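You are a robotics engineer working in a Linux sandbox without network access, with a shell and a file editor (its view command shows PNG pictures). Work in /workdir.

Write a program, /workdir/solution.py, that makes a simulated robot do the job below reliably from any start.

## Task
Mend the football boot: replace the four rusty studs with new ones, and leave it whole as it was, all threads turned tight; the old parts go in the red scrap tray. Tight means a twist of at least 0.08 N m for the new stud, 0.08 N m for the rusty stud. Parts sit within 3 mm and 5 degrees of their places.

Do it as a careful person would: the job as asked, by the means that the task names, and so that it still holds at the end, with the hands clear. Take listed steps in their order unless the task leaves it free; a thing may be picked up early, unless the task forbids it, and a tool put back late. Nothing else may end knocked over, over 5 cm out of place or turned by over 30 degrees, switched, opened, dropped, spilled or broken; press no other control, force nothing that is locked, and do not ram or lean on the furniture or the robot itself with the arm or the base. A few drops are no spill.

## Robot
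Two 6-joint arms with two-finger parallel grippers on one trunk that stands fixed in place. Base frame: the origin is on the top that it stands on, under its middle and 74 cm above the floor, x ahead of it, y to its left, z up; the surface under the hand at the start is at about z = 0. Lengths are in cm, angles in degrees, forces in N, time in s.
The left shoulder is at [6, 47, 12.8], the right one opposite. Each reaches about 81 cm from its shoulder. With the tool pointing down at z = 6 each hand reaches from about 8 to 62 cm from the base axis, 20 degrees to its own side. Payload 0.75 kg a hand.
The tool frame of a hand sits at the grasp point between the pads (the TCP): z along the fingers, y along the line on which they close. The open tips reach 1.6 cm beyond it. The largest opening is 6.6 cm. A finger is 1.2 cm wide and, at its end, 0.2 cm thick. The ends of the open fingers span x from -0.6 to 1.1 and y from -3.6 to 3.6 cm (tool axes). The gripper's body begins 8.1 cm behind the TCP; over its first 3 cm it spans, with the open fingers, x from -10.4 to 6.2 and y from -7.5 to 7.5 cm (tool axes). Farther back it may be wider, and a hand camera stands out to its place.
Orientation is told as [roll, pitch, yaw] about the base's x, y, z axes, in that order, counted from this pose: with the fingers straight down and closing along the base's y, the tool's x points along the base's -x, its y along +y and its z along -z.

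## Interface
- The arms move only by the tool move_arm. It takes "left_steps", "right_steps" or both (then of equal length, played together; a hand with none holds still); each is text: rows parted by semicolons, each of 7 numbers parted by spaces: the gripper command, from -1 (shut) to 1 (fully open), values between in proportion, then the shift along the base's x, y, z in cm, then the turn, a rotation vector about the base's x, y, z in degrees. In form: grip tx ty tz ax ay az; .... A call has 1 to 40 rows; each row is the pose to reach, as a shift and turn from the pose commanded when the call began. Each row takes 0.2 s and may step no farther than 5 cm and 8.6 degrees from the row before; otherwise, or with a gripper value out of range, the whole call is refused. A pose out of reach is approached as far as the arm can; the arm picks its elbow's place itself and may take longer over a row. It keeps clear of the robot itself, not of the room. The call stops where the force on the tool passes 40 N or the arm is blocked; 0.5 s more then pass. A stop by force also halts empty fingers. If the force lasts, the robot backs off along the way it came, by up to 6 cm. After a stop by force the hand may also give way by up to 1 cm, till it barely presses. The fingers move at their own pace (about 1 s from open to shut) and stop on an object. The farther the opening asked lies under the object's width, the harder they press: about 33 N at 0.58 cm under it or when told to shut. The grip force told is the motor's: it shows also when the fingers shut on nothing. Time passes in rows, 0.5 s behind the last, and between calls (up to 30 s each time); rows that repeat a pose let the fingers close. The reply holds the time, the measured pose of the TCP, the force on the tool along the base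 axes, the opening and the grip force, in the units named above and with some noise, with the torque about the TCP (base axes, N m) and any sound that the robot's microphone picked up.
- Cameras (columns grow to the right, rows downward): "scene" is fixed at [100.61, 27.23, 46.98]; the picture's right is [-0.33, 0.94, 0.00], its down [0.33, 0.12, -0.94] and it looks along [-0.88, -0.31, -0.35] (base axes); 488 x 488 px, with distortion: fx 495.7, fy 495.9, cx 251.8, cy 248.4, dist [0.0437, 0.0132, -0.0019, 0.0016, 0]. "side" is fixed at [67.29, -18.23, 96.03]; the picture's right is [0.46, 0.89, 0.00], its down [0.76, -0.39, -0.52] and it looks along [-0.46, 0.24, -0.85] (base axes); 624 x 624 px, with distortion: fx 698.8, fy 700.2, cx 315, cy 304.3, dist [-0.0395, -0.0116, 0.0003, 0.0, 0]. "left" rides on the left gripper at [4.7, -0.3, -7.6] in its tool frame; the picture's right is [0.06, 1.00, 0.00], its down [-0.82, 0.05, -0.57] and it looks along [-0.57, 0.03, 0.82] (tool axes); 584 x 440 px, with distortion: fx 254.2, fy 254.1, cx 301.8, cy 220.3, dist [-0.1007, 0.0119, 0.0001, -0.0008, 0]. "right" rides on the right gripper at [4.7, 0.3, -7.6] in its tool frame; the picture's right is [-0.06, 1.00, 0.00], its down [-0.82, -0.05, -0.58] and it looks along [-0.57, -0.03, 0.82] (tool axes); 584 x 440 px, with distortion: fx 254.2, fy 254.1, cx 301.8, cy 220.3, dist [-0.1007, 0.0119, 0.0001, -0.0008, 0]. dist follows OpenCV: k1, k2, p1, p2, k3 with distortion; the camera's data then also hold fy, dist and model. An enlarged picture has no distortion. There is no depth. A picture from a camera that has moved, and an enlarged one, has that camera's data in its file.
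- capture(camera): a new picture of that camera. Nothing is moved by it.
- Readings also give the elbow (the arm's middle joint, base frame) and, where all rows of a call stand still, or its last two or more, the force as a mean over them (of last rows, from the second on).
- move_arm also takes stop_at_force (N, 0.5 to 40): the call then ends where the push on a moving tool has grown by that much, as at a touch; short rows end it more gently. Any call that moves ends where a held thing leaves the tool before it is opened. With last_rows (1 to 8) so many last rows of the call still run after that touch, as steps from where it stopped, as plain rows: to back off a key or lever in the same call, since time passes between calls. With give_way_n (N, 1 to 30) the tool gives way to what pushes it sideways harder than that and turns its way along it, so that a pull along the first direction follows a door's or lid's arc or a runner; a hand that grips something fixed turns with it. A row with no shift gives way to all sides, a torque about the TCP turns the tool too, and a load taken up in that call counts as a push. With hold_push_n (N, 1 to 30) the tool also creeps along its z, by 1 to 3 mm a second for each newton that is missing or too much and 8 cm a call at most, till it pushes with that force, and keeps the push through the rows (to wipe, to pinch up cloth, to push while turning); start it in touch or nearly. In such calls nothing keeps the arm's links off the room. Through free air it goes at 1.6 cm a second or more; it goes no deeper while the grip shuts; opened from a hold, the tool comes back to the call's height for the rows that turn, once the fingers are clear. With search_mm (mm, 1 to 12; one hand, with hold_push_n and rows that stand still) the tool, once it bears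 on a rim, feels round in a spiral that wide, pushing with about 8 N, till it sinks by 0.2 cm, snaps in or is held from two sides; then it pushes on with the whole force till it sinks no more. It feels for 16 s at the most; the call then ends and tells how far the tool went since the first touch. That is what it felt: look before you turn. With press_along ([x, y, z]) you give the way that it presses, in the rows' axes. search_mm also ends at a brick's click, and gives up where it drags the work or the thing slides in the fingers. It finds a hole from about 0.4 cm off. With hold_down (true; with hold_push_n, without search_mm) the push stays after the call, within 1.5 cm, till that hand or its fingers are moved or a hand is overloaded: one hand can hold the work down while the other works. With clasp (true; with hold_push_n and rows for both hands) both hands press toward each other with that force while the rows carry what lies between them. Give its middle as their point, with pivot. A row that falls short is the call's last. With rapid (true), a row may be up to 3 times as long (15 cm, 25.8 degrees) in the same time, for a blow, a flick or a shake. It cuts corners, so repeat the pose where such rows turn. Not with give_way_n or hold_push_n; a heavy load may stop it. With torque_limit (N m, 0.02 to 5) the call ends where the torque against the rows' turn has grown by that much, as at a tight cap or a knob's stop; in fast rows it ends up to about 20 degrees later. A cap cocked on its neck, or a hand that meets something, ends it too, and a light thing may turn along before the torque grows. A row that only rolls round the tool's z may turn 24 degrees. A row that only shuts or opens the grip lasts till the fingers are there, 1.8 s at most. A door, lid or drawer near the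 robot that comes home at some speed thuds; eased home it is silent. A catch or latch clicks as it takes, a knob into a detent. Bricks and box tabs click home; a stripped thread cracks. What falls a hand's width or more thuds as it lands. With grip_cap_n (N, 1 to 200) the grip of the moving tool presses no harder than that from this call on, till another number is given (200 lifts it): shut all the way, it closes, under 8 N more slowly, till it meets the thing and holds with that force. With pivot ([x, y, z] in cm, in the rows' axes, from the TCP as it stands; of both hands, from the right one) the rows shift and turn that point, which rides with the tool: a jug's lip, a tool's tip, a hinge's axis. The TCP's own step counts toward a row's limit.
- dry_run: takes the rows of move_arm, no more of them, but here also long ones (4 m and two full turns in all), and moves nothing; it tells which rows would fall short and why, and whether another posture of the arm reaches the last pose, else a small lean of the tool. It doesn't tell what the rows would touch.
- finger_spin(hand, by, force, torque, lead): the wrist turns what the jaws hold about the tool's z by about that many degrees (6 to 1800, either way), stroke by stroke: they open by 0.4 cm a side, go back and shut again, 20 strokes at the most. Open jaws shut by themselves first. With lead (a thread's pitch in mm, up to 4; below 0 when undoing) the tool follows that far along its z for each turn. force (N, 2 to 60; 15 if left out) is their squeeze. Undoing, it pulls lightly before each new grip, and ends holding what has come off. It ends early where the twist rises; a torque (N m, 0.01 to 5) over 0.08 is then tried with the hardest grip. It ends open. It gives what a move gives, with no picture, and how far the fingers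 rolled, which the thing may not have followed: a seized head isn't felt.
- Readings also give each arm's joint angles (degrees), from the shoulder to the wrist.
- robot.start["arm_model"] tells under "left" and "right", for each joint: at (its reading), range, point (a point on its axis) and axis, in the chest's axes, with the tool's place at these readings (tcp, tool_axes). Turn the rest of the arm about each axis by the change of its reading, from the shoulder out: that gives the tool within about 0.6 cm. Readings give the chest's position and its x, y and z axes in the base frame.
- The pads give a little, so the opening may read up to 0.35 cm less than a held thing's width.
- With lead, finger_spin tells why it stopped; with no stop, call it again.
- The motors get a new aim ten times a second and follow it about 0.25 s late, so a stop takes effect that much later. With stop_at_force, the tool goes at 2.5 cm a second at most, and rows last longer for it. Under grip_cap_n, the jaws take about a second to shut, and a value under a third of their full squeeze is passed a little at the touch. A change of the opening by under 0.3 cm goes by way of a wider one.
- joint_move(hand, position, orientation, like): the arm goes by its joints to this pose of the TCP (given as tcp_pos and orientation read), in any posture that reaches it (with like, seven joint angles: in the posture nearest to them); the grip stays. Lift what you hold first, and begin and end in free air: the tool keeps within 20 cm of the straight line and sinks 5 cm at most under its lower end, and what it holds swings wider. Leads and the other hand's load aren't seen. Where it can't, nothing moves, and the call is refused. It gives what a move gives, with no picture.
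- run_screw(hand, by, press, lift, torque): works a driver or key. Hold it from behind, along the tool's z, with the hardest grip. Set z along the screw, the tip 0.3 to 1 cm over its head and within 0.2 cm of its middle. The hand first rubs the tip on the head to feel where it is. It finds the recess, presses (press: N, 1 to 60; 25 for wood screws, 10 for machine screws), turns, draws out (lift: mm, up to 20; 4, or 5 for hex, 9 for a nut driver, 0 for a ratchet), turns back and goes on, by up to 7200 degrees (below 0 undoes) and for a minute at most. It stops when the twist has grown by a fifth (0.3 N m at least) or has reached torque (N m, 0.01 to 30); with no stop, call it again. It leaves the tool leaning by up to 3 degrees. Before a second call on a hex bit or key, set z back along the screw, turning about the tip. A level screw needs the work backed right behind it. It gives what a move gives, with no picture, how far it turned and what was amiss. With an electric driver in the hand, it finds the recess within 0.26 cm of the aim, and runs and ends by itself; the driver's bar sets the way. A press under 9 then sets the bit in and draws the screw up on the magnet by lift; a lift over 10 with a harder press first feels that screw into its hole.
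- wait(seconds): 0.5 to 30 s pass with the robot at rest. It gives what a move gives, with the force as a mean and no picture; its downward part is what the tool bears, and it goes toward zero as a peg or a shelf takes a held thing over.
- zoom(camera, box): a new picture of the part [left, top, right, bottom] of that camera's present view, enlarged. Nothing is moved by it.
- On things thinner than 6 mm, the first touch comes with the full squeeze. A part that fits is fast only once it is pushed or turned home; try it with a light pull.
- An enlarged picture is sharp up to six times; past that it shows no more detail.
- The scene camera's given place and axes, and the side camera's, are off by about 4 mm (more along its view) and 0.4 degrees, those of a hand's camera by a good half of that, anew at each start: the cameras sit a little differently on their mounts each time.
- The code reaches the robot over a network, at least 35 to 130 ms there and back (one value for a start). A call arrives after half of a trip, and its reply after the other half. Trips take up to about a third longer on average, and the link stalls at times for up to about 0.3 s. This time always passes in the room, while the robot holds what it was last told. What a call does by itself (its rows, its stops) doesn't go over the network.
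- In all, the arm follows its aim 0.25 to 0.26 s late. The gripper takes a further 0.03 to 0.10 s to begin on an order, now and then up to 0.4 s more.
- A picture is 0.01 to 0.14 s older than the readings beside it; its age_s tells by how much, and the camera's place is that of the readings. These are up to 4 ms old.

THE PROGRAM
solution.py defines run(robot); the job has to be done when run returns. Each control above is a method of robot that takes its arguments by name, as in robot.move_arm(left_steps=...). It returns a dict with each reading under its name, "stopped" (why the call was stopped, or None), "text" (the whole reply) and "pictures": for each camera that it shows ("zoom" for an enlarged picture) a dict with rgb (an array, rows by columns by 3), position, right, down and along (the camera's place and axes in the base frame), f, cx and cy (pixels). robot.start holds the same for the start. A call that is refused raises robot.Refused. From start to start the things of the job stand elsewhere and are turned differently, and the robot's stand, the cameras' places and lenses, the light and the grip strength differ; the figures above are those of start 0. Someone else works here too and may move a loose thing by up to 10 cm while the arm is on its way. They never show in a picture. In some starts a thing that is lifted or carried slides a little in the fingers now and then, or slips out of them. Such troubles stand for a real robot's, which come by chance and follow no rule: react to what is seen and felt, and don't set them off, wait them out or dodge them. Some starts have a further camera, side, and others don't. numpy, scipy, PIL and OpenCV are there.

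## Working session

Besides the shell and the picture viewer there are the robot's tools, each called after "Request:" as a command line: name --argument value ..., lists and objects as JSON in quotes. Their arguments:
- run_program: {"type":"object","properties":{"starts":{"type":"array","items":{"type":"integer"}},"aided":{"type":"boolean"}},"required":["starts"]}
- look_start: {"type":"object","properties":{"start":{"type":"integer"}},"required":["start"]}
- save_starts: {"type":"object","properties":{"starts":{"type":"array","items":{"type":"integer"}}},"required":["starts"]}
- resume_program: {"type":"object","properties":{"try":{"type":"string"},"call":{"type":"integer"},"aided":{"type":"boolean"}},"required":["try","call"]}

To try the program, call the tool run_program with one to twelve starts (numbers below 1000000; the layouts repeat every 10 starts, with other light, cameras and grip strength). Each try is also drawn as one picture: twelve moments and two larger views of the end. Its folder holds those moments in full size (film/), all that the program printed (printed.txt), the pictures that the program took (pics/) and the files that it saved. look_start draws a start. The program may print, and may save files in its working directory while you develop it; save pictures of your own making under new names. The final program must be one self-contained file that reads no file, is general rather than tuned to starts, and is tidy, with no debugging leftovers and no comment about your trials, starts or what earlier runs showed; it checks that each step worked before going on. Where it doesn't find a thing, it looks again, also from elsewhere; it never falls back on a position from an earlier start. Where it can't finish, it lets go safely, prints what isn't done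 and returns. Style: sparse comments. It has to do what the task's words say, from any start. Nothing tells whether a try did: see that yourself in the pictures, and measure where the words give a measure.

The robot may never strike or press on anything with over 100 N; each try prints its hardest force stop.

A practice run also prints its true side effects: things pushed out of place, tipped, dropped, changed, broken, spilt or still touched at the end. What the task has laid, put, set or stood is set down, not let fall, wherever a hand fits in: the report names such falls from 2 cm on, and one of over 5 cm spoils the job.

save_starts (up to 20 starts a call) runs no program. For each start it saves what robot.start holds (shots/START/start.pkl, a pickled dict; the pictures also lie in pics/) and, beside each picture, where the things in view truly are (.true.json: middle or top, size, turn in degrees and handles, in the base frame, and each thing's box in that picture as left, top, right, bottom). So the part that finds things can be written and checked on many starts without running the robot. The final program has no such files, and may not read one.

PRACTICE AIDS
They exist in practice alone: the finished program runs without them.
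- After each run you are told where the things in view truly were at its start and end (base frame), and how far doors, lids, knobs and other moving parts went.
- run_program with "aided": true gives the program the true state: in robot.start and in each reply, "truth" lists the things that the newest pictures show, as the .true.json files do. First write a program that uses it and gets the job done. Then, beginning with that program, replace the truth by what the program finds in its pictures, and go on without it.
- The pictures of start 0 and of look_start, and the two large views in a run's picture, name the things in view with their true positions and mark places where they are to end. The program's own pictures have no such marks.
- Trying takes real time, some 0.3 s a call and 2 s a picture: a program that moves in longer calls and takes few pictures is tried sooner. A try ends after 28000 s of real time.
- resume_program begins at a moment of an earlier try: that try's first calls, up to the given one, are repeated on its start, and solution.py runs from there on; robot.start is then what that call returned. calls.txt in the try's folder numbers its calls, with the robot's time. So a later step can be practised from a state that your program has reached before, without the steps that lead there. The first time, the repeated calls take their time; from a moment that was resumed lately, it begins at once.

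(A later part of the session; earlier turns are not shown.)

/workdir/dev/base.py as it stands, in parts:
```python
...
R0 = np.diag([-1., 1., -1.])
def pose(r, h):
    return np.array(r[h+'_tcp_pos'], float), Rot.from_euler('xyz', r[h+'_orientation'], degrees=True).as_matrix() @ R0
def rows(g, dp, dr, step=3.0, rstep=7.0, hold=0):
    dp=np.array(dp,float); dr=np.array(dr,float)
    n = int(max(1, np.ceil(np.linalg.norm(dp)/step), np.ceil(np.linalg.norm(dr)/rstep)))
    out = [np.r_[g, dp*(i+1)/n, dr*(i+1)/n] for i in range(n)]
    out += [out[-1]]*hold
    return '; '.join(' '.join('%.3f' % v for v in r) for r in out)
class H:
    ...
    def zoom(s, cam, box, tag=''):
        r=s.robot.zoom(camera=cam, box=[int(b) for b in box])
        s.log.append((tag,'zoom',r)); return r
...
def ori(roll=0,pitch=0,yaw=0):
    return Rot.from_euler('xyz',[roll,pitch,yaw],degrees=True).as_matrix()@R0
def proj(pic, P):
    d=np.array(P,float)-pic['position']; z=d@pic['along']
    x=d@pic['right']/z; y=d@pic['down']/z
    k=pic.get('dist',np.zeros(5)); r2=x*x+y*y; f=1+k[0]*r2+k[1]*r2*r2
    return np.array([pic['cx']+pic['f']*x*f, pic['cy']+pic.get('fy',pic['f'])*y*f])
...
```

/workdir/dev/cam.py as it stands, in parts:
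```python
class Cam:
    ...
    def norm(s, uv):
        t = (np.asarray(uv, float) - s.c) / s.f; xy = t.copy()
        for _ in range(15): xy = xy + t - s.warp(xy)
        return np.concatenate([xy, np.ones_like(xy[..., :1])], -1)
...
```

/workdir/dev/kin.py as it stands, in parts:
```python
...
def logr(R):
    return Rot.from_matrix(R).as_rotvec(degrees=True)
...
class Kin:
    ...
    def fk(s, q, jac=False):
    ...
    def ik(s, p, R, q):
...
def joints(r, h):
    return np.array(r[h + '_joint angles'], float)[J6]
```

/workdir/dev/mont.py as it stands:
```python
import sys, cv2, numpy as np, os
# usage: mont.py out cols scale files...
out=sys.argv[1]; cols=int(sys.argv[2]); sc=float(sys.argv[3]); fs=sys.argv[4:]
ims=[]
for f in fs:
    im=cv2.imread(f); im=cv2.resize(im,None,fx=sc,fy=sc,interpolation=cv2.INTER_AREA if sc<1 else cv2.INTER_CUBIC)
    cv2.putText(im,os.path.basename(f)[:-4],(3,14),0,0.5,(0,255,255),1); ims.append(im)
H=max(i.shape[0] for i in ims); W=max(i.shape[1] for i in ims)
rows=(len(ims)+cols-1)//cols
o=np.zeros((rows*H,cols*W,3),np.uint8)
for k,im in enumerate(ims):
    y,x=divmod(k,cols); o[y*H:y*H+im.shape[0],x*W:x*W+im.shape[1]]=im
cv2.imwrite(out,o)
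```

```bash
cd /workdir; cat > dev/arm0.py <<'EOF'
np.set_printoptions(precision=2,suppress=True,linewidth=200)
BAND_MID=np.array([0,-1.15,-.25,0,0,0]); BAND=np.array([.15,1.0,.5,.25,.3,.3])
class Arm:
    def __init__(s, robot, h, off=np.zeros(6), base=np.zeros(3)):
        s.robot=robot; s.h=h; s.K=Kin(robot.start,h); s.off=np.array(off,float); s.base=np.array(base,float); s.g=1; s.log=[]
        s.read(robot.start); s.qc=s.q.copy()
    def read(s,r):
        s.r=r; p,R=pose(r,s.h); q=joints(r,s.h); s.q=q
        p1,R1,J,_=s.K.fk(q,True); W=np.r_[[1/.015]*3,[1/.04]*3]
        s.q=q+np.linalg.lstsq(np.vstack([J*W[:,None],np.eye(6)/.04]),np.r_[np.r_[p-p1,logr(R@R1.T)]*W,np.zeros(6)],rcond=None)[0]
        s.p,s.R=s.K.fk(s.q+s.off); s.p=s.p+s.base
        return r
    def show(s,tag=''):
        r=s.r;h=s.h
        print(tag,'t',r['time_s'],'p',s.p,'o',Rot.from_matrix(s.R@R0).as_euler('xyz',degrees=True).round(1),'F',r[h+'_contact_force'],'T',r[h+'_torque'],'gap',r[h+'_finger_gap'],r[h+'_grip_force'],r['stopped'] or '')
    def cmd(s,qc,hold=0,step=3.,**kw):
        p0,Ra=s.K.fk(s.qc); p1,Rb=s.K.fk(qc)
        s.read(s.robot.move_arm(**{s.h+'_steps':rows(s.g,p1-p0,logr(Rb@Ra.T),step=step,hold=hold)},**kw)); s.qc=qc
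        if s.r['stopped']: s.resync()
    def resync(s): s.qc=s.q+BAND_MID
    def goal(s,p,R):
        q,e=s.K.ik(np.array(p,float)-s.base,R,s.q+s.off); return q-s.off
    def go(s,p,R,**kw):
        q=s.goal(p,R); d=q-s.q
        s.cmd(q+BAND_MID+np.clip(d*2,-1,1)*BAND*.8,**kw)
    def settle(s,p,R,tol=.08,tolz=.12,tola=1.,n=10):
        p=np.array(p,float); hist=[]
        for i in range(n):
            e=np.r_[p-s.p,logr(R@s.R.T)]; hist.append(e[:3])
            if np.hypot(*e[:2])<tol and abs(e[2])<tolz and np.linalg.norm(e[3:])<tola: break
            J=s.K.fk(s.q+s.off,True)[2]; W=np.r_[1/tol,1/tol,1/tolz,[1.3/tola]*3]
            dq=np.linalg.lstsq(np.vstack([J*W[:,None],np.diag([.3,2.5,.6,.6,.3,.3])]),np.r_[e*W,np.zeros(6)],rcond=None)[0]
            lag=s.qc-s.q-BAND_MID; want=np.sign(dq)*BAND*.7
            act=np.abs(dq)>np.array([.04,.2,.08,.15,.1,.3])
            lag=np.where(act&(lag*np.sign(dq)<np.abs(want)),want,lag)
            s.cmd(s.q+BAND_MID+lag+dq*.8)
        print('settle',len(hist),*[np.round(x*10,1) for x in hist])
    def grip(s,gap,**kw):
        s.g=float(np.clip(gap/3.3-1,-1,1)); s.cmd(s.qc,**kw)
    def look(s,tag,P=None,half=50):
        if P is None: r=s.robot.capture(camera=s.h)
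        else:
            u=proj(s.robot.start['pictures'][s.h]|s.campose(),P); r=s.robot.zoom(camera=s.h,box=[int(u[0]-half*1.33),int(u[1]-half),int(u[0]+half*1.33),int(u[1]+half)])
        s.log.append((tag,r,s.r,s.p,s.R)); return r
    def campose(s):
        pic=s.robot.start['pictures'][s.h]; p,R=pose(s.robot.start,s.h); T=s.R@R.T
        return dict(position=s.p+T@(pic['position']-p),right=T@pic['right'],down=T@pic['down'],along=T@pic['along'])
    def spin(s,**kw):
        r=s.read(s.robot.finger_spin(hand=s.h,**kw)); s.resync(); s.show('spin %s'%kw); print('   ',[l for l in r['text'].split('\n') if not l.startswith(('left_','right_','chest','time_s'))])
        s.g=r[s.h+'_finger_gap']/3.3-1
def extra(r): return [l for l in r['text'].split('\n') if not l.startswith(('left_','right_','chest','time_s'))]
def near(r,P,d=4):
    t=r['truth']; t=t['things'] if isinstance(t,dict) else t
    return [(x['name'][:3],x['centre'],x['yaw'],x['tilt']) for x in t if x['name'].endswith(' stud') and np.linalg.norm(np.array(x['centre'])-P)<d]
EOF
cat > dev/e4.py <<'EOF'
def run(robot):
    robot.move_arm(right_steps=rows(1,[0,-25,0],[0,0,0],step=4))
    a=Arm(robot,'left',[0.81,0.89,0.07,-1.79,0.32,-0.26],[0.42,0,0.57])
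    S=np.array([29.75,9.8,14.5]); R=ori(0,0,-20)
    a.go(S+[0,0,5],R); a.grip(3.2); a.settle(S+[0,0,3.6],R); a.show('above')
    print(near(a.look('above',S),S))
    a.go(S+[0,0,2.2],R,step=.5); a.settle(S+[0,0,1.8],R); a.show('at')
    print(near(a.look('at',S),S))
    a.spin(by=-360,force=20,lead=-1.0); print(near(a.look('s1',S),S))
    for i in range(3):
        a.spin(by=-720,force=20,lead=-1.0); print(near(a.look('s2',S),S))
        if a.r['left_grip_force']>5: break
    a.g=-1
    a.go(a.p+[0,0,2],a.R,step=.5); a.show('up'); print(near(a.look('up',S+[0,0,1]),S))
    a.look('full')
    pickle.dump(a.log,open('log.pkl','wb'))
EOF
cat dev/base.py dev/kin.py dev/arm0.py dev/e4.py > solution.py
```

```text
(no output)
```

Request:
run_program --starts '[0]' --aided true

```text
start 0: the program ran to its end; ended at 324 s after 31 calls; force stops 0; side effects: none; picture: runs/005_start0/film.png
truly, at the start (base frame, cm): new stud middle [20.9, 24.9, 1.1], turned 39.0 degrees; new stud middle [34.3, 9.8, 15.1], turned -90.0 degrees; new stud middle [38.3, 25.2, 1.1], turned -61.0 degrees; new stud middle [37.7, 16.6, 1.1], turned -144.0 degrees; new stud middle [29.0, -8.2, 15.1], turned -90.0 degrees; new stud middle [40.6, 32.3, 1.1], turned 68.0 degrees; rusty stud middle [29.7, 9.8, 14.9], turned -90.0 degrees; rusty stud middle [28.8, -2.6, 14.9], turned -90.0 degrees; rusty stud middle [35.5, -2.6, 14.9], turned -90.0 degrees; rusty stud middle [34.9, -8.2, 14.9], turned -90.0 degrees; scrap top [29.2, -26.3, 0.4], turned -83.0 degrees; football boot middle [32.0, -0.7, 7.3], turned -90.0 degrees; stud board middle [31.0, 27.8, 0.9], turned -90.0 degrees; red scrap tray middle [29.2, -26.3, 1.2], turned -83.0 degrees
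truly, at the end (base frame, cm): new stud middle [20.9, 24.9, 1.1], turned 39.0 degrees; new stud middle [34.3, 9.9, 15.1], turned -90.0 degrees; new stud middle [38.3, 25.2, 1.1], turned -61.0 degrees; new stud middle [37.7, 16.6, 1.1], turned -144.0 degrees; new stud middle [29.0, -8.1, 15.1], turned -90.0 degrees; new stud middle [40.6, 32.3, 1.1], turned 68.0 degrees; rusty stud middle [29.7, 9.9, 15.1], turned 135.0 degrees; rusty stud middle [28.8, -2.5, 14.9], turned -90.0 degrees; rusty stud middle [35.5, -2.5, 14.9], turned -90.0 degrees; rusty stud middle [34.9, -8.1, 14.9], turned -90.0 degrees; scrap top [29.2, -26.3, 0.4], turned -83.0 degrees; football boot middle [32.0, -0.6, 7.3], turned -90.0 degrees; stud board middle [31.0, 27.8, 0.9], turned -90.0 degrees; red scrap tray middle [29.2, -26.3, 1.2], turned -83.0 degrees
settle 5 [  1.1   2.5 -21.2] [ 0.9 -1.5 -3.7] [ 0.5 -1.6  0. ] [-0.9 -0.2  0.2] [-0.6  0.1  0.1]
above t 7.8 p [29.81  9.79 18.09] o [ -0.4  -0.5 -20. ] F [0.5, -0.6, -1.7] T [-0.26, -0.1, -0.01] gap 3.18 0.1 
[('rus', [29.7, 9.8, 14.9], -90.0, 0)]
settle 10 [ 1.9 -1.9 -5.3] [ 1.7 -2.2  1.6] [ 1.1 -2.9  0. ] [-0.3 -0.2 -3. ] [-0.1 -1.1 -0. ] [ 0.5 -1.3  0.8] [ 1.2 -0.9  1.3] [-1.  -2.1  1.3] [-1.2 -1.3  0.4] [-1.  -1.2  0.5]
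at t 17.6 p [29.73  9.77 16.28] o [ -0.1  -0.2 -19.9] F [-6.1, 9.2, -3.0] T [-0.04, 0.04, 0.02] gap 3.18 0.0 
[('rus', [29.7, 9.8, 14.9], -90.0, 0)]
spin {'by': -360, 'force': 20, 'lead': -1.0} t 80.5 p [29.9   9.72 16.83] o [  0.4   0.1 110.5] F [-2.5, 3.8, -2.7] T [-0.22, -0.08, 0.01] gap 6.59 0.1 
    ['fingers rolled: -263.0', 'strokes: 4']
[('rus', [29.8, 9.8, 15.0], 128.0, 0)]
spin {'by': -720, 'force': 20, 'lead': -1.0} t 153.3 p [29.75  9.69 16.42] o [  1.4   0.3 100.3] F [-1.1, -1.9, 2.6] T [0.08, -0.12, 0.08] gap 6.55 0.0 
    ['fingers rolled: -102.0', 'strokes: 4']
[('rus', [29.8, 9.8, 15.0], -131.0, 0)]
spin {'by': -720, 'force': 20, 'lead': -1.0} t 252.9 p [29.85  9.63 15.91] o [  1.7   0.1 118.1] F [1.8, -4.9, 4.3] T [0.25, 0.14, -0.02] gap 6.55 0.1 
    ['fingers rolled: -352.0', 'strokes: 6']
[('rus', [29.8, 9.8, 15.1], 117.0, 0)]
spin {'by': -720, 'force': 20, 'lead': -1.0} t 322.3 p [29.49  8.81 15.96] o [ 2.2  2.7 93.8] F [-4.5, 2.3, 0.4] T [0.0, -0.14, 0.11] gap 6.51 0.1 
    ['fingers rolled: -117.0', 'strokes: 4']
[('rus', [29.7, 9.9, 15.1], 149.0, 0)]
up t 324.2 p [29.91  8.92 17.59] o [ 2.   2.5 93.7] F [-0.3, 0.8, -4.5] T [-0.23, -0.07, 0.02] gap 0.0 26.2 
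[('rus', [29.7, 9.9, 15.1], 135.0, 0)]
```

```bash
cd /workdir/runs/005_start0/pics; python3 /workdir/dev/mont.py /workdir/v/a.png 4 0.75 $(ls 0*_zoom.png) $(ls *_left.png | tail -1)
```

```text
(no output)
```

View /workdir/v/a.png

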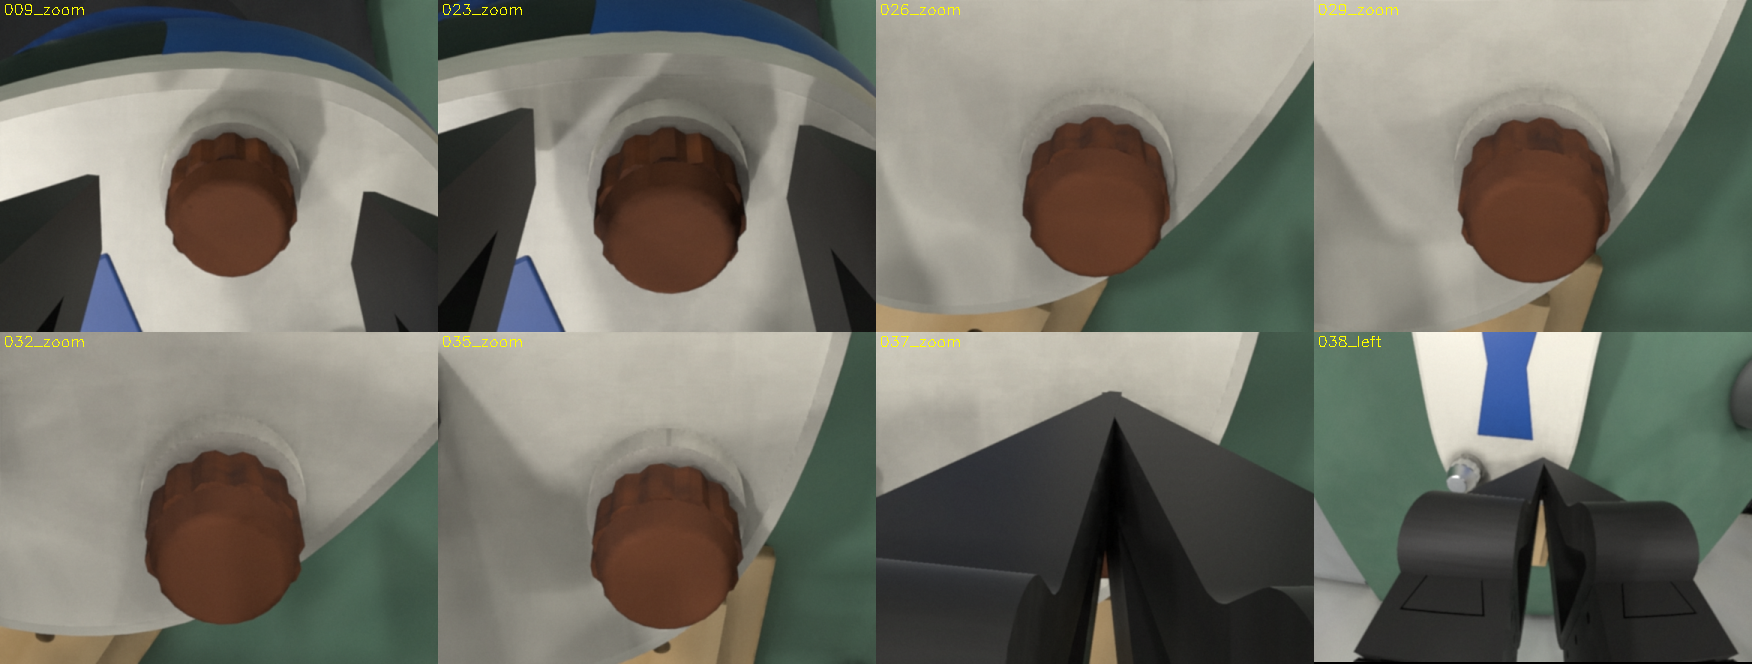

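```bash
cd /workdir; cat >> dev/arm0.py <<'EOF'
def roll(s,to,dz=0,rate=23,hold=0,**kw):
    p0,Ra=s.K.fk(s.qc); d=to-s.qc[5]; sg=np.sign(s.K.fk(s.qc,True)[2][3:,5]@Ra[:,2])
    n=int(np.ceil(abs(d)/rate))
    rw=[np.r_[s.g,np.array([0,0,dz])*(i+1)/n,Ra[:,2]*sg*d*(i+1)/n] for i in range(n)]; rw+=[rw[-1]]*hold
    s.read(s.robot.move_arm(**{s.h+'_steps':'; '.join(' '.join('%.3f'%v for v in r) for r in rw)},**kw))
    qc=s.qc.copy(); qc[5]=to; s.qc,_=s.K.ik(p0+[0,0,dz],s.K.fk(qc)[1],qc)
    if s.r['stopped']: s.qc[5]=s.q[5]
    s.show('roll %d q6 %.1f'%(to,s.q[5])); 
    if extra(s.r): print('   ',extra(s.r))
Arm.roll=roll
EOF
cat > dev/e5.py <<'EOF'
def run(robot):
    robot.move_arm(right_steps=rows(1,[0,-25,0],[0,0,0],step=4))
    a=Arm(robot,'left',[0.81,0.89,0.07,-1.79,0.32,-0.26],[0.42,0,0.57])
    S=np.array([29.75,9.8,14.5]); R=ori(0,0,-20)
    a.go(S+[0,0,5],R); a.grip(3.0); a.settle(S+[0,0,3.6],R); a.show('above')
    a.roll(-165); R=a.R; R=ori(0,0,Rot.from_matrix(R@R0).as_euler('xyz',degrees=True)[2])
    a.go(S+[0,0,2.2],R,step=.5); a.settle(S+[0,0,1.85],R,tol=.1,n=6); a.show('at')
    for i in range(7):
        a.grip(0,grip_cap_n=20); a.show('shut')
        a.roll(165,dz=.1); print(near(a.look('s',S),S))
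        z=a.p[2]; qc=a.qc.copy(); p,Rc=a.K.fk(a.qc)
        a.cmd(a.K.ik(p+[0,0,1.5],Rc,a.qc)[0],step=.5,hold=1); a.show('pull')
        if a.p[2]-z>.45: break
        a.cmd(qc)
        a.grip(3.0); a.roll(-165)
    a.go(a.p+[0,0,1],a.R,step=.5); a.roll(40); a.show('up'); print(near(a.look('up',S+[0,0,1]),S))
    a.settle(S+[1.5,0,5],ori(0,0,0)); a.look('hole',S,25)
    a.look('full')
    pickle.dump(a.log,open('log.pkl','wb'))
EOF
cat dev/base.py dev/kin.py dev/arm0.py dev/e5.py > solution.py
```

```text
(no output)
```

Request:
run_program --starts '[0]' --aided true

```text
start 0: the program ran to its end; ended at 40 s after 33 calls; force stops 0; side effects: none; picture: runs/006_start0/film.png
truly, at the start (base frame, cm): new stud middle [20.9, 24.9, 1.1], turned 39.0 degrees; new stud middle [34.3, 9.8, 15.1], turned -90.0 degrees; new stud middle [38.3, 25.2, 1.1], turned -61.0 degrees; new stud middle [37.7, 16.6, 1.1], turned -144.0 degrees; new stud middle [29.0, -8.2, 15.1], turned -90.0 degrees; new stud middle [40.6, 32.3, 1.1], turned 68.0 degrees; rusty stud middle [29.7, 9.8, 14.9], turned -90.0 degrees; rusty stud middle [28.8, -2.6, 14.9], turned -90.0 degrees; rusty stud middle [35.5, -2.6, 14.9], turned -90.0 degrees; rusty stud middle [34.9, -8.2, 14.9], turned -90.0 degrees; scrap top [29.2, -26.3, 0.4], turned -83.0 degrees; football boot middle [32.0, -0.7, 7.3], turned -90.0 degrees; stud board middle [31.0, 27.8, 0.9], turned -90.0 degrees; red scrap tray middle [29.2, -26.3, 1.2], turned -83.0 degrees
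truly, at the end (base frame, cm): new stud middle [20.9, 24.9, 1.1], turned 39.0 degrees; new stud middle [36.1, 8.9, 15.1], turned -93.0 degrees; new stud middle [38.3, 25.2, 1.1], turned -61.0 degrees; new stud middle [37.7, 16.6, 1.1], turned -144.0 degrees; new stud middle [29.9, -8.8, 15.1], turned -93.0 degrees; new stud middle [40.6, 32.3, 1.1], turned 68.0 degrees; rusty stud middle [31.5, 9.1, 14.9], turned -91.0 degrees; rusty stud middle [30.0, -3.2, 14.9], turned -93.0 degrees; rusty stud middle [36.7, -3.5, 14.9], turned -93.0 degrees; rusty stud middle [35.8, -9.1, 14.9], turned -93.0 degrees; scrap top [29.2, -26.3, 0.4], turned -83.0 degrees; football boot middle [33.3, -1.5, 7.3], turned -93.0 degrees; stud board middle [31.0, 27.8, 0.9], turned -90.0 degrees; red scrap tray middle [29.2, -26.3, 1.2], turned -83.0 degrees
settle 5 [  1.1   2.5 -21.2] [ 0.9 -1.5 -3.7] [ 0.5 -1.6  0. ] [-0.9 -0.2  0.2] [-0.6  0.1  0.1]
above t 7.8 p [29.81  9.79 18.09] o [ -0.4  -0.5 -20. ] F [0.5, -0.6, -1.7] T [-0.26, -0.1, -0.01] gap 3.0 0.1 
roll -165 q6 -164.1 t 10.3 p [29.74  9.93 18.83] o [ -1.4  -0.5 137.3] F [-6.3, 8.2, -3.5] T [-0.22, -0.07, 0.04] gap 3.0 0.2 
    ["left joints allow a turn about the tool's z of: [10.0, -340.0]"]
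settle 4 [  0.9  -1.3 -14.2] [ 0.1 -0.8 -2.5] [-0.  -0.2 -1.8] [ 0.2 -0.5  0.3]
at t 14.1 p [29.73  9.85 16.32] o [ -0.1  -0.  137.5] F [3.2, -3.8, 4.3] T [0.26, 0.1, 0.01] gap 3.0 0.0 
shut t 15.2 p [29.76  9.88 16.3 ] o [  0.   -0.1 137.3] F [2.0, -3.7, 2.2] T [0.1, 0.03, 0.04] gap 2.04 20.3 
roll 165 q6 165.3 t 19.4 p [29.69  9.07 16.22] o [ -0.5   2.4 106.7] F [-0.2, 1.1, -2.5] T [0.13, 0.17, -0.04] gap 0.0 25.8 stopped in row 15 (left hand): the held thing left the tool; the commanded pose is now the measured one
    ["left joints allow a turn about the tool's z of: [340.0, -10.0]", 'stopped in row 15 (left hand): the held thing left the tool; the commanded pose is now the measured one']
[('rus', [29.4, 10.5, 14.9], -89.0, 0)]
pull t 20.3 p [29.69  9.06 16.23] o [ -0.5   2.4 106.6] F [-2.3, 3.7, -2.3] T [-0.21, -0.06, 0.01] gap 0.0 25.9 stopped in row 1 (left hand): the held thing left the tool; the commanded pose is now the measured one
roll -165 q6 -163.1 t 25.9 p [32.64 11.9  16.  ] o [ -1.5   1.8 142.1] F [13.0, 17.5, 4.6] T [0.17, 0.27, 0.37] gap 2.7 0.1 
    ["left joints allow a turn about the tool's z of: [10.0, -340.0]"]
shut t 27.3 p [31.71 10.89 15.94] o [ -0.4   1.9 139.9] F [9.1, 9.8, 5.9] T [-0.11, -0.06, 0.17] gap 0.0 8.4 
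roll 165 q6 164.1 t 30.9 p [29.63  9.79 15.58] o [  0.7   1.1 106.5] F [-4.0, 5.1, -1.3] T [0.02, -0.09, -0.01] gap 0.0 8.3 
    ["left joints allow a turn about the tool's z of: [340.0, -10.0]"]
[('rus', [31.5, 9.1, 14.9], -91.0, 0)]
pull t 32.4 p [29.69  9.79 16.77] o [  0.9   0.7 107.4] F [-5.5, 7.7, -4.1] T [-0.17, -0.21, -0.05] gap 0.0 8.2 
roll 40 q6 40.7 t 35.5 p [29.69  9.68 17.8 ] o [ -1.    0.2 -17.1] F [2.7, -6.6, 2.0] T [0.26, 0.08, -0.04] gap 0.0 8.4 
    ["left joints allow a turn about the tool's z of: [210.0, -130.0]"]
up t 35.5 p [29.69  9.68 17.8 ] o [ -1.    0.2 -17.1] F [2.7, -6.6, 2.0] T [0.26, 0.08, -0.04] gap 0.0 8.4 
[('rus', [31.5, 9.1, 14.9], -91.0, 0)]
settle 6 [15.6  1.2 17. ] [ 3.6 -1.8  6.4] [ 0.2 -1.1 -0.1] [-0.9 -0.8 -0.4] [-0.9 -0.7 -0.7] [-0.2 -0.  -0.7]
```

```bash
cd /workdir; head -12 runs/006_start0/printed.txt; cd runs/006_start0/pics; python3 /workdir/dev/mont.py /workdir/v/a.png 4 0.75 $(ls 0*_zoom.png) $(ls *_left.png | tail -1)
```

```text
settle 5 [  1.1   2.5 -21.2] [ 0.9 -1.5 -3.7] [ 0.5 -1.6  0. ] [-0.9 -0.2  0.2] [-0.6  0.1  0.1]
above t 7.8 p [29.81  9.79 18.09] o [ -0.4  -0.5 -20. ] F [0.5, -0.6, -1.7] T [-0.26, -0.1, -0.01] gap 3.0 0.1 
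roll -165 q6 -164.1 t 10.3 p [29.74  9.93 18.83] o [ -1.4  -0.5 137.3] F [-6.3, 8.2, -3.5] T [-0.22, -0.07, 0.04] gap 3.0 0.2 
    ["left joints allow a turn about the tool's z of: [10.0, -340.0]"]
settle 4 [  0.9  -1.3 -14.2] [ 0.1 -0.8 -2.5] [-0.  -0.2 -1.8] [ 0.2 -0.5  0.3]
at t 14.1 p [29.73  9.85 16.32] o [ -0.1  -0.  137.5] F [3.2, -3.8, 4.3] T [0.26, 0.1, 0.01] gap 3.0 0.0 
shut t 15.2 p [29.76  9.88 16.3 ] o [  0.   -0.1 137.3] F [2.0, -3.7, 2.2] T [0.1, 0.03, 0.04] gap 2.04 20.3 
roll 165 q6 165.3 t 19.4 p [29.69  9.07 16.22] o [ -0.5   2.4 106.7] F [-0.2, 1.1, -2.5] T [0.13, 0.17, -0.04] gap 0.0 25.8 stopped in row 15 (left hand): the held thing left the tool; the commanded pose is now the measured one
    ["left joints allow a turn about the tool's z of: [340.0, -10.0]", 'stopped in row 15 (left hand): the held thing left the tool; the commanded pose is now the measured one']
[('rus', [29.4, 10.5, 14.9], -89.0, 0)]
pull t 20.3 p [29.69  9.06 16.23] o [ -0.5   2.4 106.6] F [-2.3, 3.7, -2.3] T [-0.21, -0.06, 0.01] gap 0.0 25.9 stopped in row 1 (left hand): the held thing left the tool; the commanded pose is now the measured one
roll -165 q6 -163.1 t 25.9 p [32.64 11.9  16.  ] o [ -1.5   1.8 142.1] F [13.0, 17.5, 4.6] T [0.17, 0.27, 0.37] gap 2.7 0.1 
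```

View /workdir/v/a.png

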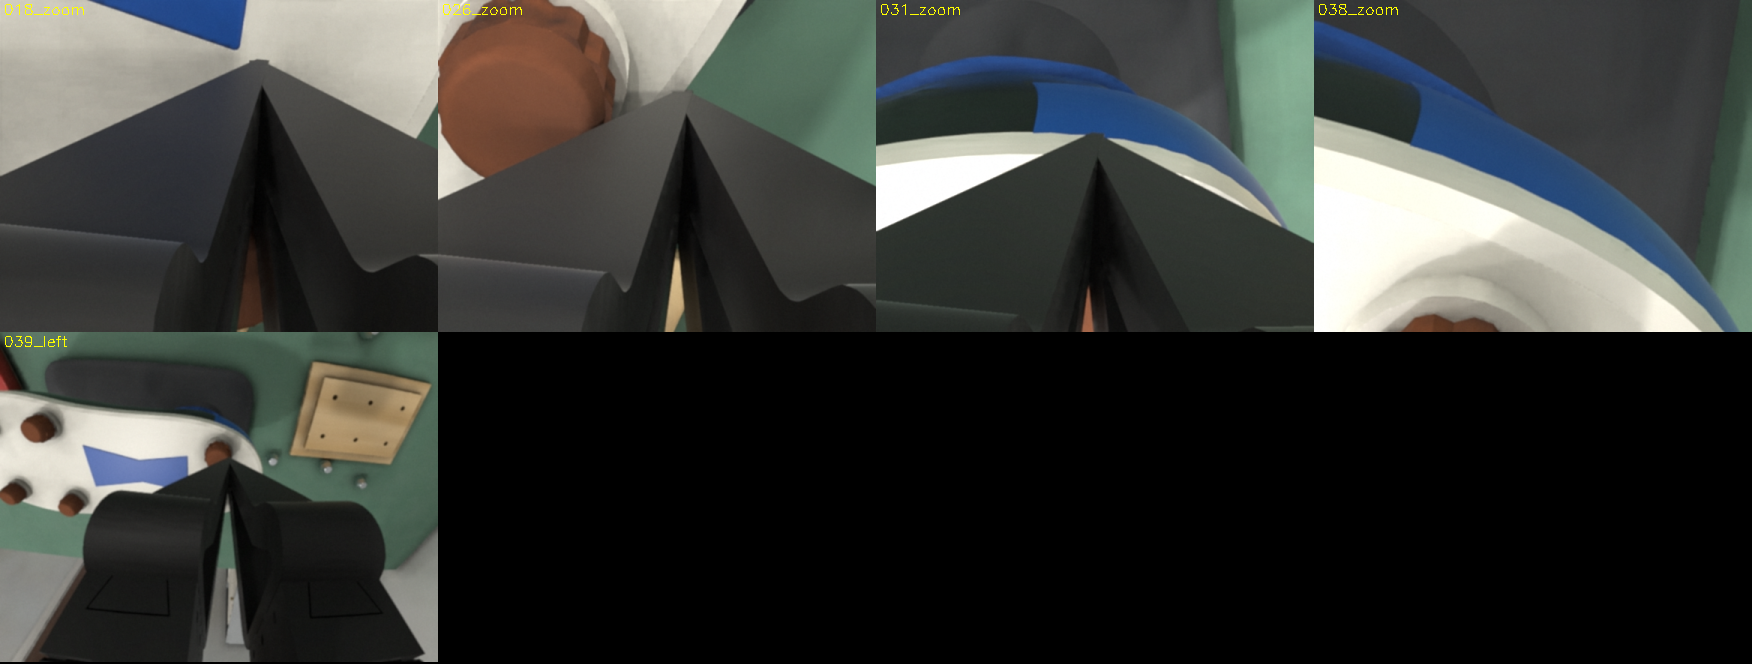

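```bash
cd /workdir; cat >> dev/arm0.py <<'EOF'
def ext(s,P,cam='scene',half=22):
    u=proj(s.robot.start['pictures'][cam],P); r=s.robot.zoom(camera=cam,box=[int(u[0]-half),int(u[1]-half),int(u[0]+half),int(u[1]+half)]); s.log.append(('ext',r,s.r,s.p,s.R)); return r
Arm.ext=ext
def yawof(R): return Rot.from_matrix(R@R0).as_euler('xyz',degrees=True)[2]
EOF
cat > dev/e6.py <<'EOF'
def run(robot):
    robot.move_arm(right_steps=rows(1,[0,-25,0],[0,0,0],step=4))
    a=Arm(robot,'left',[0.81,0.89,0.07,-1.79,0.32,-0.26],[0.42,0,0.57])
    S=np.array([29.75,9.8,14.5]); R=ori(0,0,20)
    a.go(S+[0,0,5],R); a.grip(3.0); a.settle(S+[0,0,3.6],R); a.show('above')
    a.go(S+[0,0,2.2],R,step=.5); a.settle(S+[0,0,1.95],R,tol=.1,n=6); a.show('at')
    a.ext(S+[0,0,1]); a.look('at',S)
    a.grip(0,grip_cap_n=20); a.show('shut')
    a.grip(0,hold=3); a.show('shut')
    a.grip(0,hold=3,grip_cap_n=200); a.show('shut')
    a.ext(S+[0,0,1]); a.look('at',S)
    for i in range(6):
        a.roll(a.qc[5]+6,hold=2); print(near(a.look('s',S),S)) if i%2 else 0
    a.roll(a.qc[5]+40,rate=8); print(near(a.look('s',S),S))
    pickle.dump(a.log,open('log.pkl','wb'))
EOF
sed -i "s/    if extra(s.r): print('   ',extra(s.r))/    x=[l for l in extra(s.r) if 'joints allow' not in l and 'stopped in' not in l]\n    if x: print('   ',x)/" dev/arm0.py
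cat dev/base.py dev/kin.py dev/arm0.py dev/e6.py > solution.py
```

```text
(no output)
```

Request:
run_program --starts '[0]' --aided true

```text
start 0: the program ran to its end; ended at 27 s after 32 calls; force stops 0; side effects: fb worn0 is still touched; picture: runs/007_start0/film.png
truly, at the start (base frame, cm): new stud middle [20.9, 24.9, 1.1], turned 39.0 degrees; new stud middle [34.3, 9.8, 15.1], turned -90.0 degrees; new stud middle [38.3, 25.2, 1.1], turned -61.0 degrees; new stud middle [37.7, 16.6, 1.1], turned -144.0 degrees; new stud middle [29.0, -8.2, 15.1], turned -90.0 degrees; new stud middle [40.6, 32.3, 1.1], turned 68.0 degrees; rusty stud middle [29.7, 9.8, 14.9], turned -90.0 degrees; rusty stud middle [28.8, -2.6, 14.9], turned -90.0 degrees; rusty stud middle [35.5, -2.6, 14.9], turned -90.0 degrees; rusty stud middle [34.9, -8.2, 14.9], turned -90.0 degrees; scrap top [29.2, -26.3, 0.4], turned -83.0 degrees; football boot middle [32.0, -0.7, 7.3], turned -90.0 degrees; stud board middle [31.0, 27.8, 0.9], turned -90.0 degrees; red scrap tray middle [29.2, -26.3, 1.2], turned -83.0 degrees
truly, at the end (base frame, cm): new stud middle [20.9, 24.9, 1.1], turned 39.0 degrees; new stud middle [34.3, 9.8, 15.1], turned -90.0 degrees; new stud middle [38.3, 25.2, 1.1], turned -61.0 degrees; new stud middle [37.7, 16.6, 1.1], turned -144.0 degrees; new stud middle [29.0, -8.2, 15.1], turned -90.0 degrees; new stud middle [40.6, 32.3, 1.1], turned 68.0 degrees; rusty stud middle [29.7, 9.8, 14.9], turned -14.0 degrees; rusty stud middle [28.8, -2.6, 14.9], turned -90.0 degrees; rusty stud middle [35.5, -2.6, 14.9], turned -90.0 degrees; rusty stud middle [34.9, -8.2, 14.9], turned -90.0 degrees; scrap top [29.2, -26.3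, 0.4], turned -83.0 degrees; football boot middle [32.0, -0.7, 7.3], turned -90.0 degrees; stud board middle [31.0, 27.8, 0.9], turned -90.0 degrees; red scrap tray middle [29.2, -26.3, 1.2], turned -83.0 degrees
settle 5 [  1.    2.5 -20.9] [-0.1 -1.8 -2.4] [ 2.2 -1.1  1.2] [ 2.  -0.9  1.1] [ 0.3 -0.7 -0.2]
above t 7.7 p [29.72  9.87 18.12] o [-0.3  0.  19.8] F [-2.1, 4.6, -4.6] T [0.15, 0.01, 0.01] gap 3.0 0.0 
settle 6 [ 0.6 -2.1 -3.9] [ 1.8 -2.4  0.2] [ 1.1 -1.7  0.3] [ 0.3  0.  -1.8] [ 0.5 -0.1 -1.8] [-0.1 -0.8 -1.7]
at t 14.0 p [29.68  9.81 16.54] o [-0.6 -0.2 19.8] F [-2.2, 4.2, 0.4] T [0.02, -0.07, -0.05] gap 3.0 0.0 
shut t 15.4 p [29.7   9.75 16.46] o [-0.6 -0.2 19.9] F [-1.7, 3.3, 0.4] T [-0.04, -0.06, 0.0] gap 1.66 19.3 
shut t 16.8 p [29.7   9.75 16.45] o [-0.6 -0.2 19.9] F [-1.3, 3.3, 1.6] T [-0.08, -0.06, -0.05] gap 1.66 18.7 
shut t 18.1 p [29.69  9.75 16.45] o [-0.6 -0.1 19.9] F [-1.5, 3.0, 1.0] T [-0.06, -0.06, -0.02] gap 1.63 32.8 
roll 83 q6 83.3 t 19.5 p [29.69  9.73 16.45] o [-0.6 -0.1 25. ] F [0.0, 2.5, 2.4] T [0.12, 0.12, -0.18] gap 1.63 33.5 
roll 89 q6 89.4 t 20.7 p [29.7   9.73 16.44] o [-0.6 -0.  31.2] F [-0.7, 2.5, 2.5] T [0.16, 0.1, -0.13] gap 1.63 33.0 
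[('rus', [29.7, 9.8, 14.9], -79.0, 0)]
roll 95 q6 95.6 t 22.0 p [29.71  9.69 16.46] o [-0.6 -0.1 37.2] F [-4.1, 7.0, -0.2] T [-0.2, -0.06, -0.13] gap 1.63 33.3 
roll 101 q6 101.9 t 23.2 p [29.73  9.7  16.47] o [-0.6 -0.2 43.5] F [2.7, -3.2, 7.0] T [0.11, 0.23, -0.09] gap 1.63 33.6 
[('rus', [29.7, 9.8, 14.9], -66.0, 0)]
roll 107 q6 108.3 t 24.4 p [29.73  9.68 16.47] o [-0.7 -0.2 49.8] F [-1.4, 3.1, 0.3] T [-0.26, 0.06, -0.05] gap 1.63 32.9 
roll 113 q6 114.2 t 25.6 p [29.75  9.66 16.47] o [-0.8 -0.2 55.6] F [-0.2, 2.6, -0.3] T [-0.28, 0.06, -0.03] gap 1.63 33.2 
[('rus', [29.7, 9.8, 14.9], -54.0, 0)]
roll 153 q6 154.1 t 27.3 p [29.84  9.63 16.45] o [-0.9 -0.2 95.4] F [0.6, 0.8, -0.8] T [-0.32, -0.09, -0.04] gap 1.63 33.0 
[('rus', [29.7, 9.8, 14.9], -14.0, 0)]
```

```bash
cd /workdir; cd runs/007_start0/pics; python3 /workdir/dev/mont.py /workdir/v/a.png 4 0.75 $(ls 0*_zoom.png)
```

```text
(no output)
```

View /workdir/v/a.png

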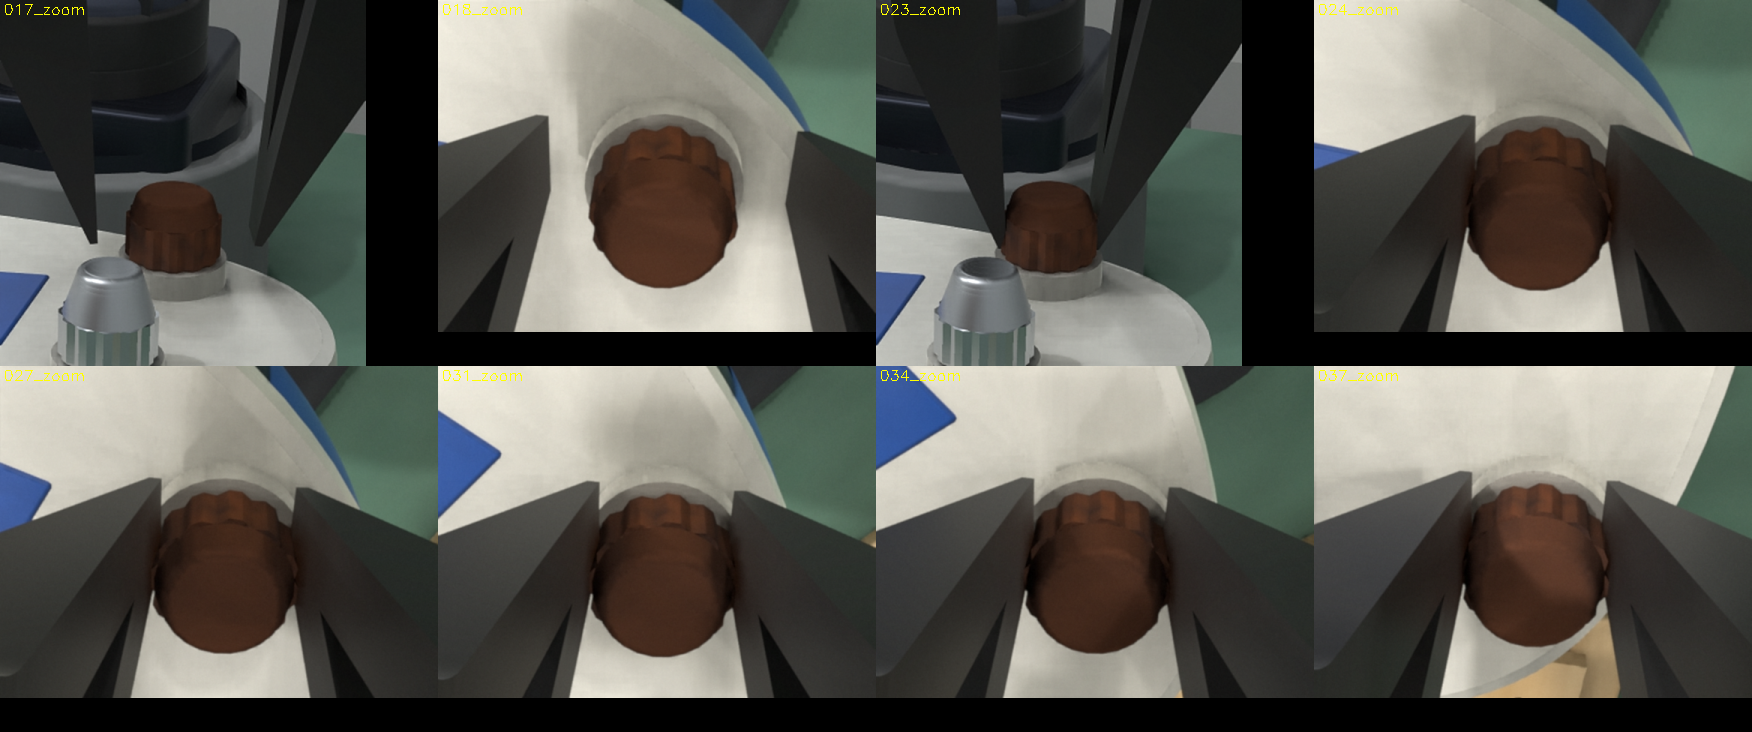

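```bash
cd /workdir; cat > dev/e7.py <<'EOF'
def run(robot):
    robot.move_arm(right_steps=rows(1,[0,-25,0],[0,0,0],step=4))
    a=Arm(robot,'left',[0.81,0.89,0.07,-1.79,0.32,-0.26],[0.42,0,0.57])
    S=np.array([29.75,9.8,14.5]); R=ori(0,0,-20)
    a.go(S+[0,0,5],R); a.grip(3.0); a.roll(-165); R=ori(0,0,yawof(a.R))
    a.go(S+[0,0,2.6],R,step=.5); a.settle(S+[0,0,2.1],R,tol=.1,n=6); a.show('at')
    for i in range(7):
        a.grip(0); a.show('shut')
        if a.r['left_finger_gap']>1.8: return
        a.roll(165,dz=.1); print(near(a.look('s',S),S))
        if a.r['stopped']: return
        z=a.p[2]; qc=a.qc.copy(); p,Rc=a.K.fk(a.qc)
        q=a.qc.copy(); q[1]=a.q[1]-3.3
        a.cmd(q,step=.5,hold=1); a.show('pull')
        if a.p[2]-z>.45: break
        a.cmd(qc)
        a.grip(3.0); a.roll(-165); a.settle(S+[0,0,2.1+.1*(i+1)],ori(0,0,yawof(a.R)),tol=.12,n=4)
    a.go(a.p+[0,0,1],a.R,step=.5); a.roll(60); a.show('up'); print(near(a.look('up',S+[0,0,1]),S))
    a.ext(S+[0,0,1])
    a.settle(S+[2.5,0,5],ori(0,0,0)); a.look('hole',S,25)
    a.look('full')
    pickle.dump(a.log,open('log.pkl','wb'))
EOF
cat dev/base.py dev/kin.py dev/arm0.py dev/e7.py > solution.py
```

```text
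(no output)
```

Request:
run_program --starts '[0]' --aided true

```text
start 0: the program ran to its end; ended at 93 s after 74 calls; force stops 0; side effects: fb worn0 is still touched; picture: runs/008_start0/film.png
truly, at the start (base frame, cm): new stud middle [20.9, 24.9, 1.1], turned 39.0 degrees; new stud middle [34.3, 9.8, 15.1], turned -90.0 degrees; new stud middle [38.3, 25.2, 1.1], turned -61.0 degrees; new stud middle [37.7, 16.6, 1.1], turned -144.0 degrees; new stud middle [29.0, -8.2, 15.1], turned -90.0 degrees; new stud middle [40.6, 32.3, 1.1], turned 68.0 degrees; rusty stud middle [29.7, 9.8, 14.9], turned -90.0 degrees; rusty stud middle [28.8, -2.6, 14.9], turned -90.0 degrees; rusty stud middle [35.5, -2.6, 14.9], turned -90.0 degrees; rusty stud middle [34.9, -8.2, 14.9], turned -90.0 degrees; scrap top [29.2, -26.3, 0.4], turned -83.0 degrees; football boot middle [32.0, -0.7, 7.3], turned -90.0 degrees; stud board middle [31.0, 27.8, 0.9], turned -90.0 degrees; red scrap tray middle [29.2, -26.3, 1.2], turned -83.0 degrees
truly, at the end (base frame, cm): new stud middle [20.9, 24.9, 1.1], turned 39.0 degrees; new stud middle [34.3, 9.8, 15.1], turned -90.0 degrees; new stud middle [38.3, 25.2, 1.1], turned -61.0 degrees; new stud middle [37.7, 16.6, 1.1], turned -144.0 degrees; new stud middle [29.0, -8.2, 15.1], turned -90.0 degrees; new stud middle [40.6, 32.3, 1.1], turned 68.0 degrees; rusty stud middle [32.1, 9.9, 17.9], turned 14.0 degrees; rusty stud middle [28.8, -2.6, 14.9], turned -90.0 degrees; rusty stud middle [35.5, -2.6, 14.9], turned -90.0 degrees; rusty stud middle [34.9, -8.2, 14.9], turned -90.0 degrees; scrap top [29.2, -26.3, 0.4], turned -83.0 degrees; football boot middle [32.0, -0.7, 7.3], turned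 -90.0 degrees; stud board middle [31.0, 27.8, 0.9], turned -90.0 degrees; red scrap tray middle [29.2, -26.3, 1.2], turned -83.0 degrees
 
roll 165 q6 164.8 t 33.6 p [29.83  9.91 16.71] o [ -0.5   0.5 106.7] F [-3.1, 4.1, -5.8] T [-0.24, -0.19, -0.03] gap 1.63 32.8 
[('rus', [29.7, 9.8, 15.1], -150.0, 0)]
pull t 35.7 p [29.85  9.92 16.73] o [ -0.5   0.6 107.5] F [11.2, -14.0, -14.0] T [0.08, 0.25, -0.01] gap 1.63 33.1 
roll -165 q6 -163.7 t 41.0 p [29.77 10.04 16.68] o [ -0.   -0.6 138.4] F [-2.3, 3.5, 0.3] T [0.03, 0.05, 0.0] gap 3.03 0.1 
settle 4 [-0.2 -2.4  1.2] [-0.8  3.9 -4.2] [ 2.7 -2.1 -5. ] [ 2.  -1.3 -4.1]
shut t 45.4 p [29.82  9.82 16.98] o [ -0.3  -0.2 138.8] F [-0.5, 1.9, 4.7] T [0.07, -0.05, 0.04] gap 1.63 32.4 
roll 165 q6 164.9 t 49.0 p [29.83  9.88 17.03] o [ -0.7   1.1 106.7] F [-4.1, 7.6, -1.4] T [-0.19, -0.24, -0.03] gap 1.63 32.6 
[('rus', [29.7, 9.8, 15.2], 180.0, 0)]
pull t 51.2 p [29.84  9.91 17.06] o [ -0.6   1.  107.3] F [8.6, -14.1, -18.2] T [0.02, 0.18, 0.03] gap 1.63 32.9 
roll -165 q6 -163.7 t 56.8 p [29.78  9.82 16.73] o [  0.   -0.3 138.2] F [1.7, -1.2, 2.5] T [0.12, 0.15, 0.0] gap 3.03 0.0 
settle 4 [-0.3 -0.2  1.7] [ 3.5 -0.7 -7.2] [ 1.7  3.  -6.6] [ 0.1 -0.   0.2]
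shut t 60.4 p [29.81  9.84 16.86] o [ -0.3  -0.3 138.7] F [-0.6, 0.6, 3.9] T [0.02, 0.06, 0.02] gap 1.63 33.4 
roll 165 q6 165.0 t 63.9 p [29.82  9.88 16.91] o [ -0.6   0.5 106.8] F [-4.6, 6.0, -4.1] T [-0.32, -0.14, 0.0] gap 1.63 32.7 
[('rus', [29.7, 9.8, 15.3], 150.0, 0)]
pull t 66.0 p [29.85  9.9  16.94] o [ -0.4   0.4 107.3] F [7.7, -13.1, -16.1] T [0.08, 0.11, 0.0] gap 1.63 33.2 
roll -165 q6 -163.6 t 71.4 p [29.74 10.04 16.82] o [ -0.3  -0.6 138.4] F [-2.0, 4.6, -0.8] T [0.17, 0.2, 0.0] gap 3.03 0.0 
settle 4 [ 0.1 -2.4  1.8] [-1.2  5.7 -7.3] [ 0.2  4.9 -5.3] [1.  0.8 0.7]
shut t 75.6 p [29.81  9.85 16.91] o [ -0.   -0.2 138.7] F [0.6, -3.2, 5.3] T [0.24, 0.04, 0.03] gap 1.63 32.7 
roll 165 q6 164.9 t 79.2 p [29.82  9.91 17.  ] o [ -0.3   0.6 106.9] F [-4.8, 6.3, -0.1] T [-0.25, -0.1, 0.03] gap 1.63 32.8 
[('rus', [29.7, 9.8, 15.4], 119.0, 1)]
pull t 81.3 p [29.79 10.06 18.39] o [ -0.8   2.1 107.6] F [4.8, -7.5, 0.2] T [0.09, 0.13, 0.01] gap 1.63 32.8 
roll 60 q6 60.8 t 84.0 p [29.69 10.07 19.98] o [-2.2 -1.6  2.7] F [6.5, -11.1, 3.2] T [0.27, 0.06, -0.04] gap 1.63 33.0 
up t 84.0 p [29.69 10.07 19.98] o [-2.2 -1.6  2.7] F [6.5, -11.1, 3.2] T [0.27, 0.06, -0.04] gap 1.63 33.0 
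[('rus', [29.4, 10.0, 18.3], 16.0, 2)]
settle 10 [25.6 -2.7 -4.8] [ 8.8 -5.3 -8.7] [ 2.6 -2.1 -4.6] [ 0.9 -1.2 -0.8] [ 0.2 -1.2  0.4] [-0.  -0.9  0.5] [ 0.2 -0.9  0.6] [-0.1 -0.9 -0.2] [1.8 0.1 0. ] [-0.8 -1.   0.2]
```

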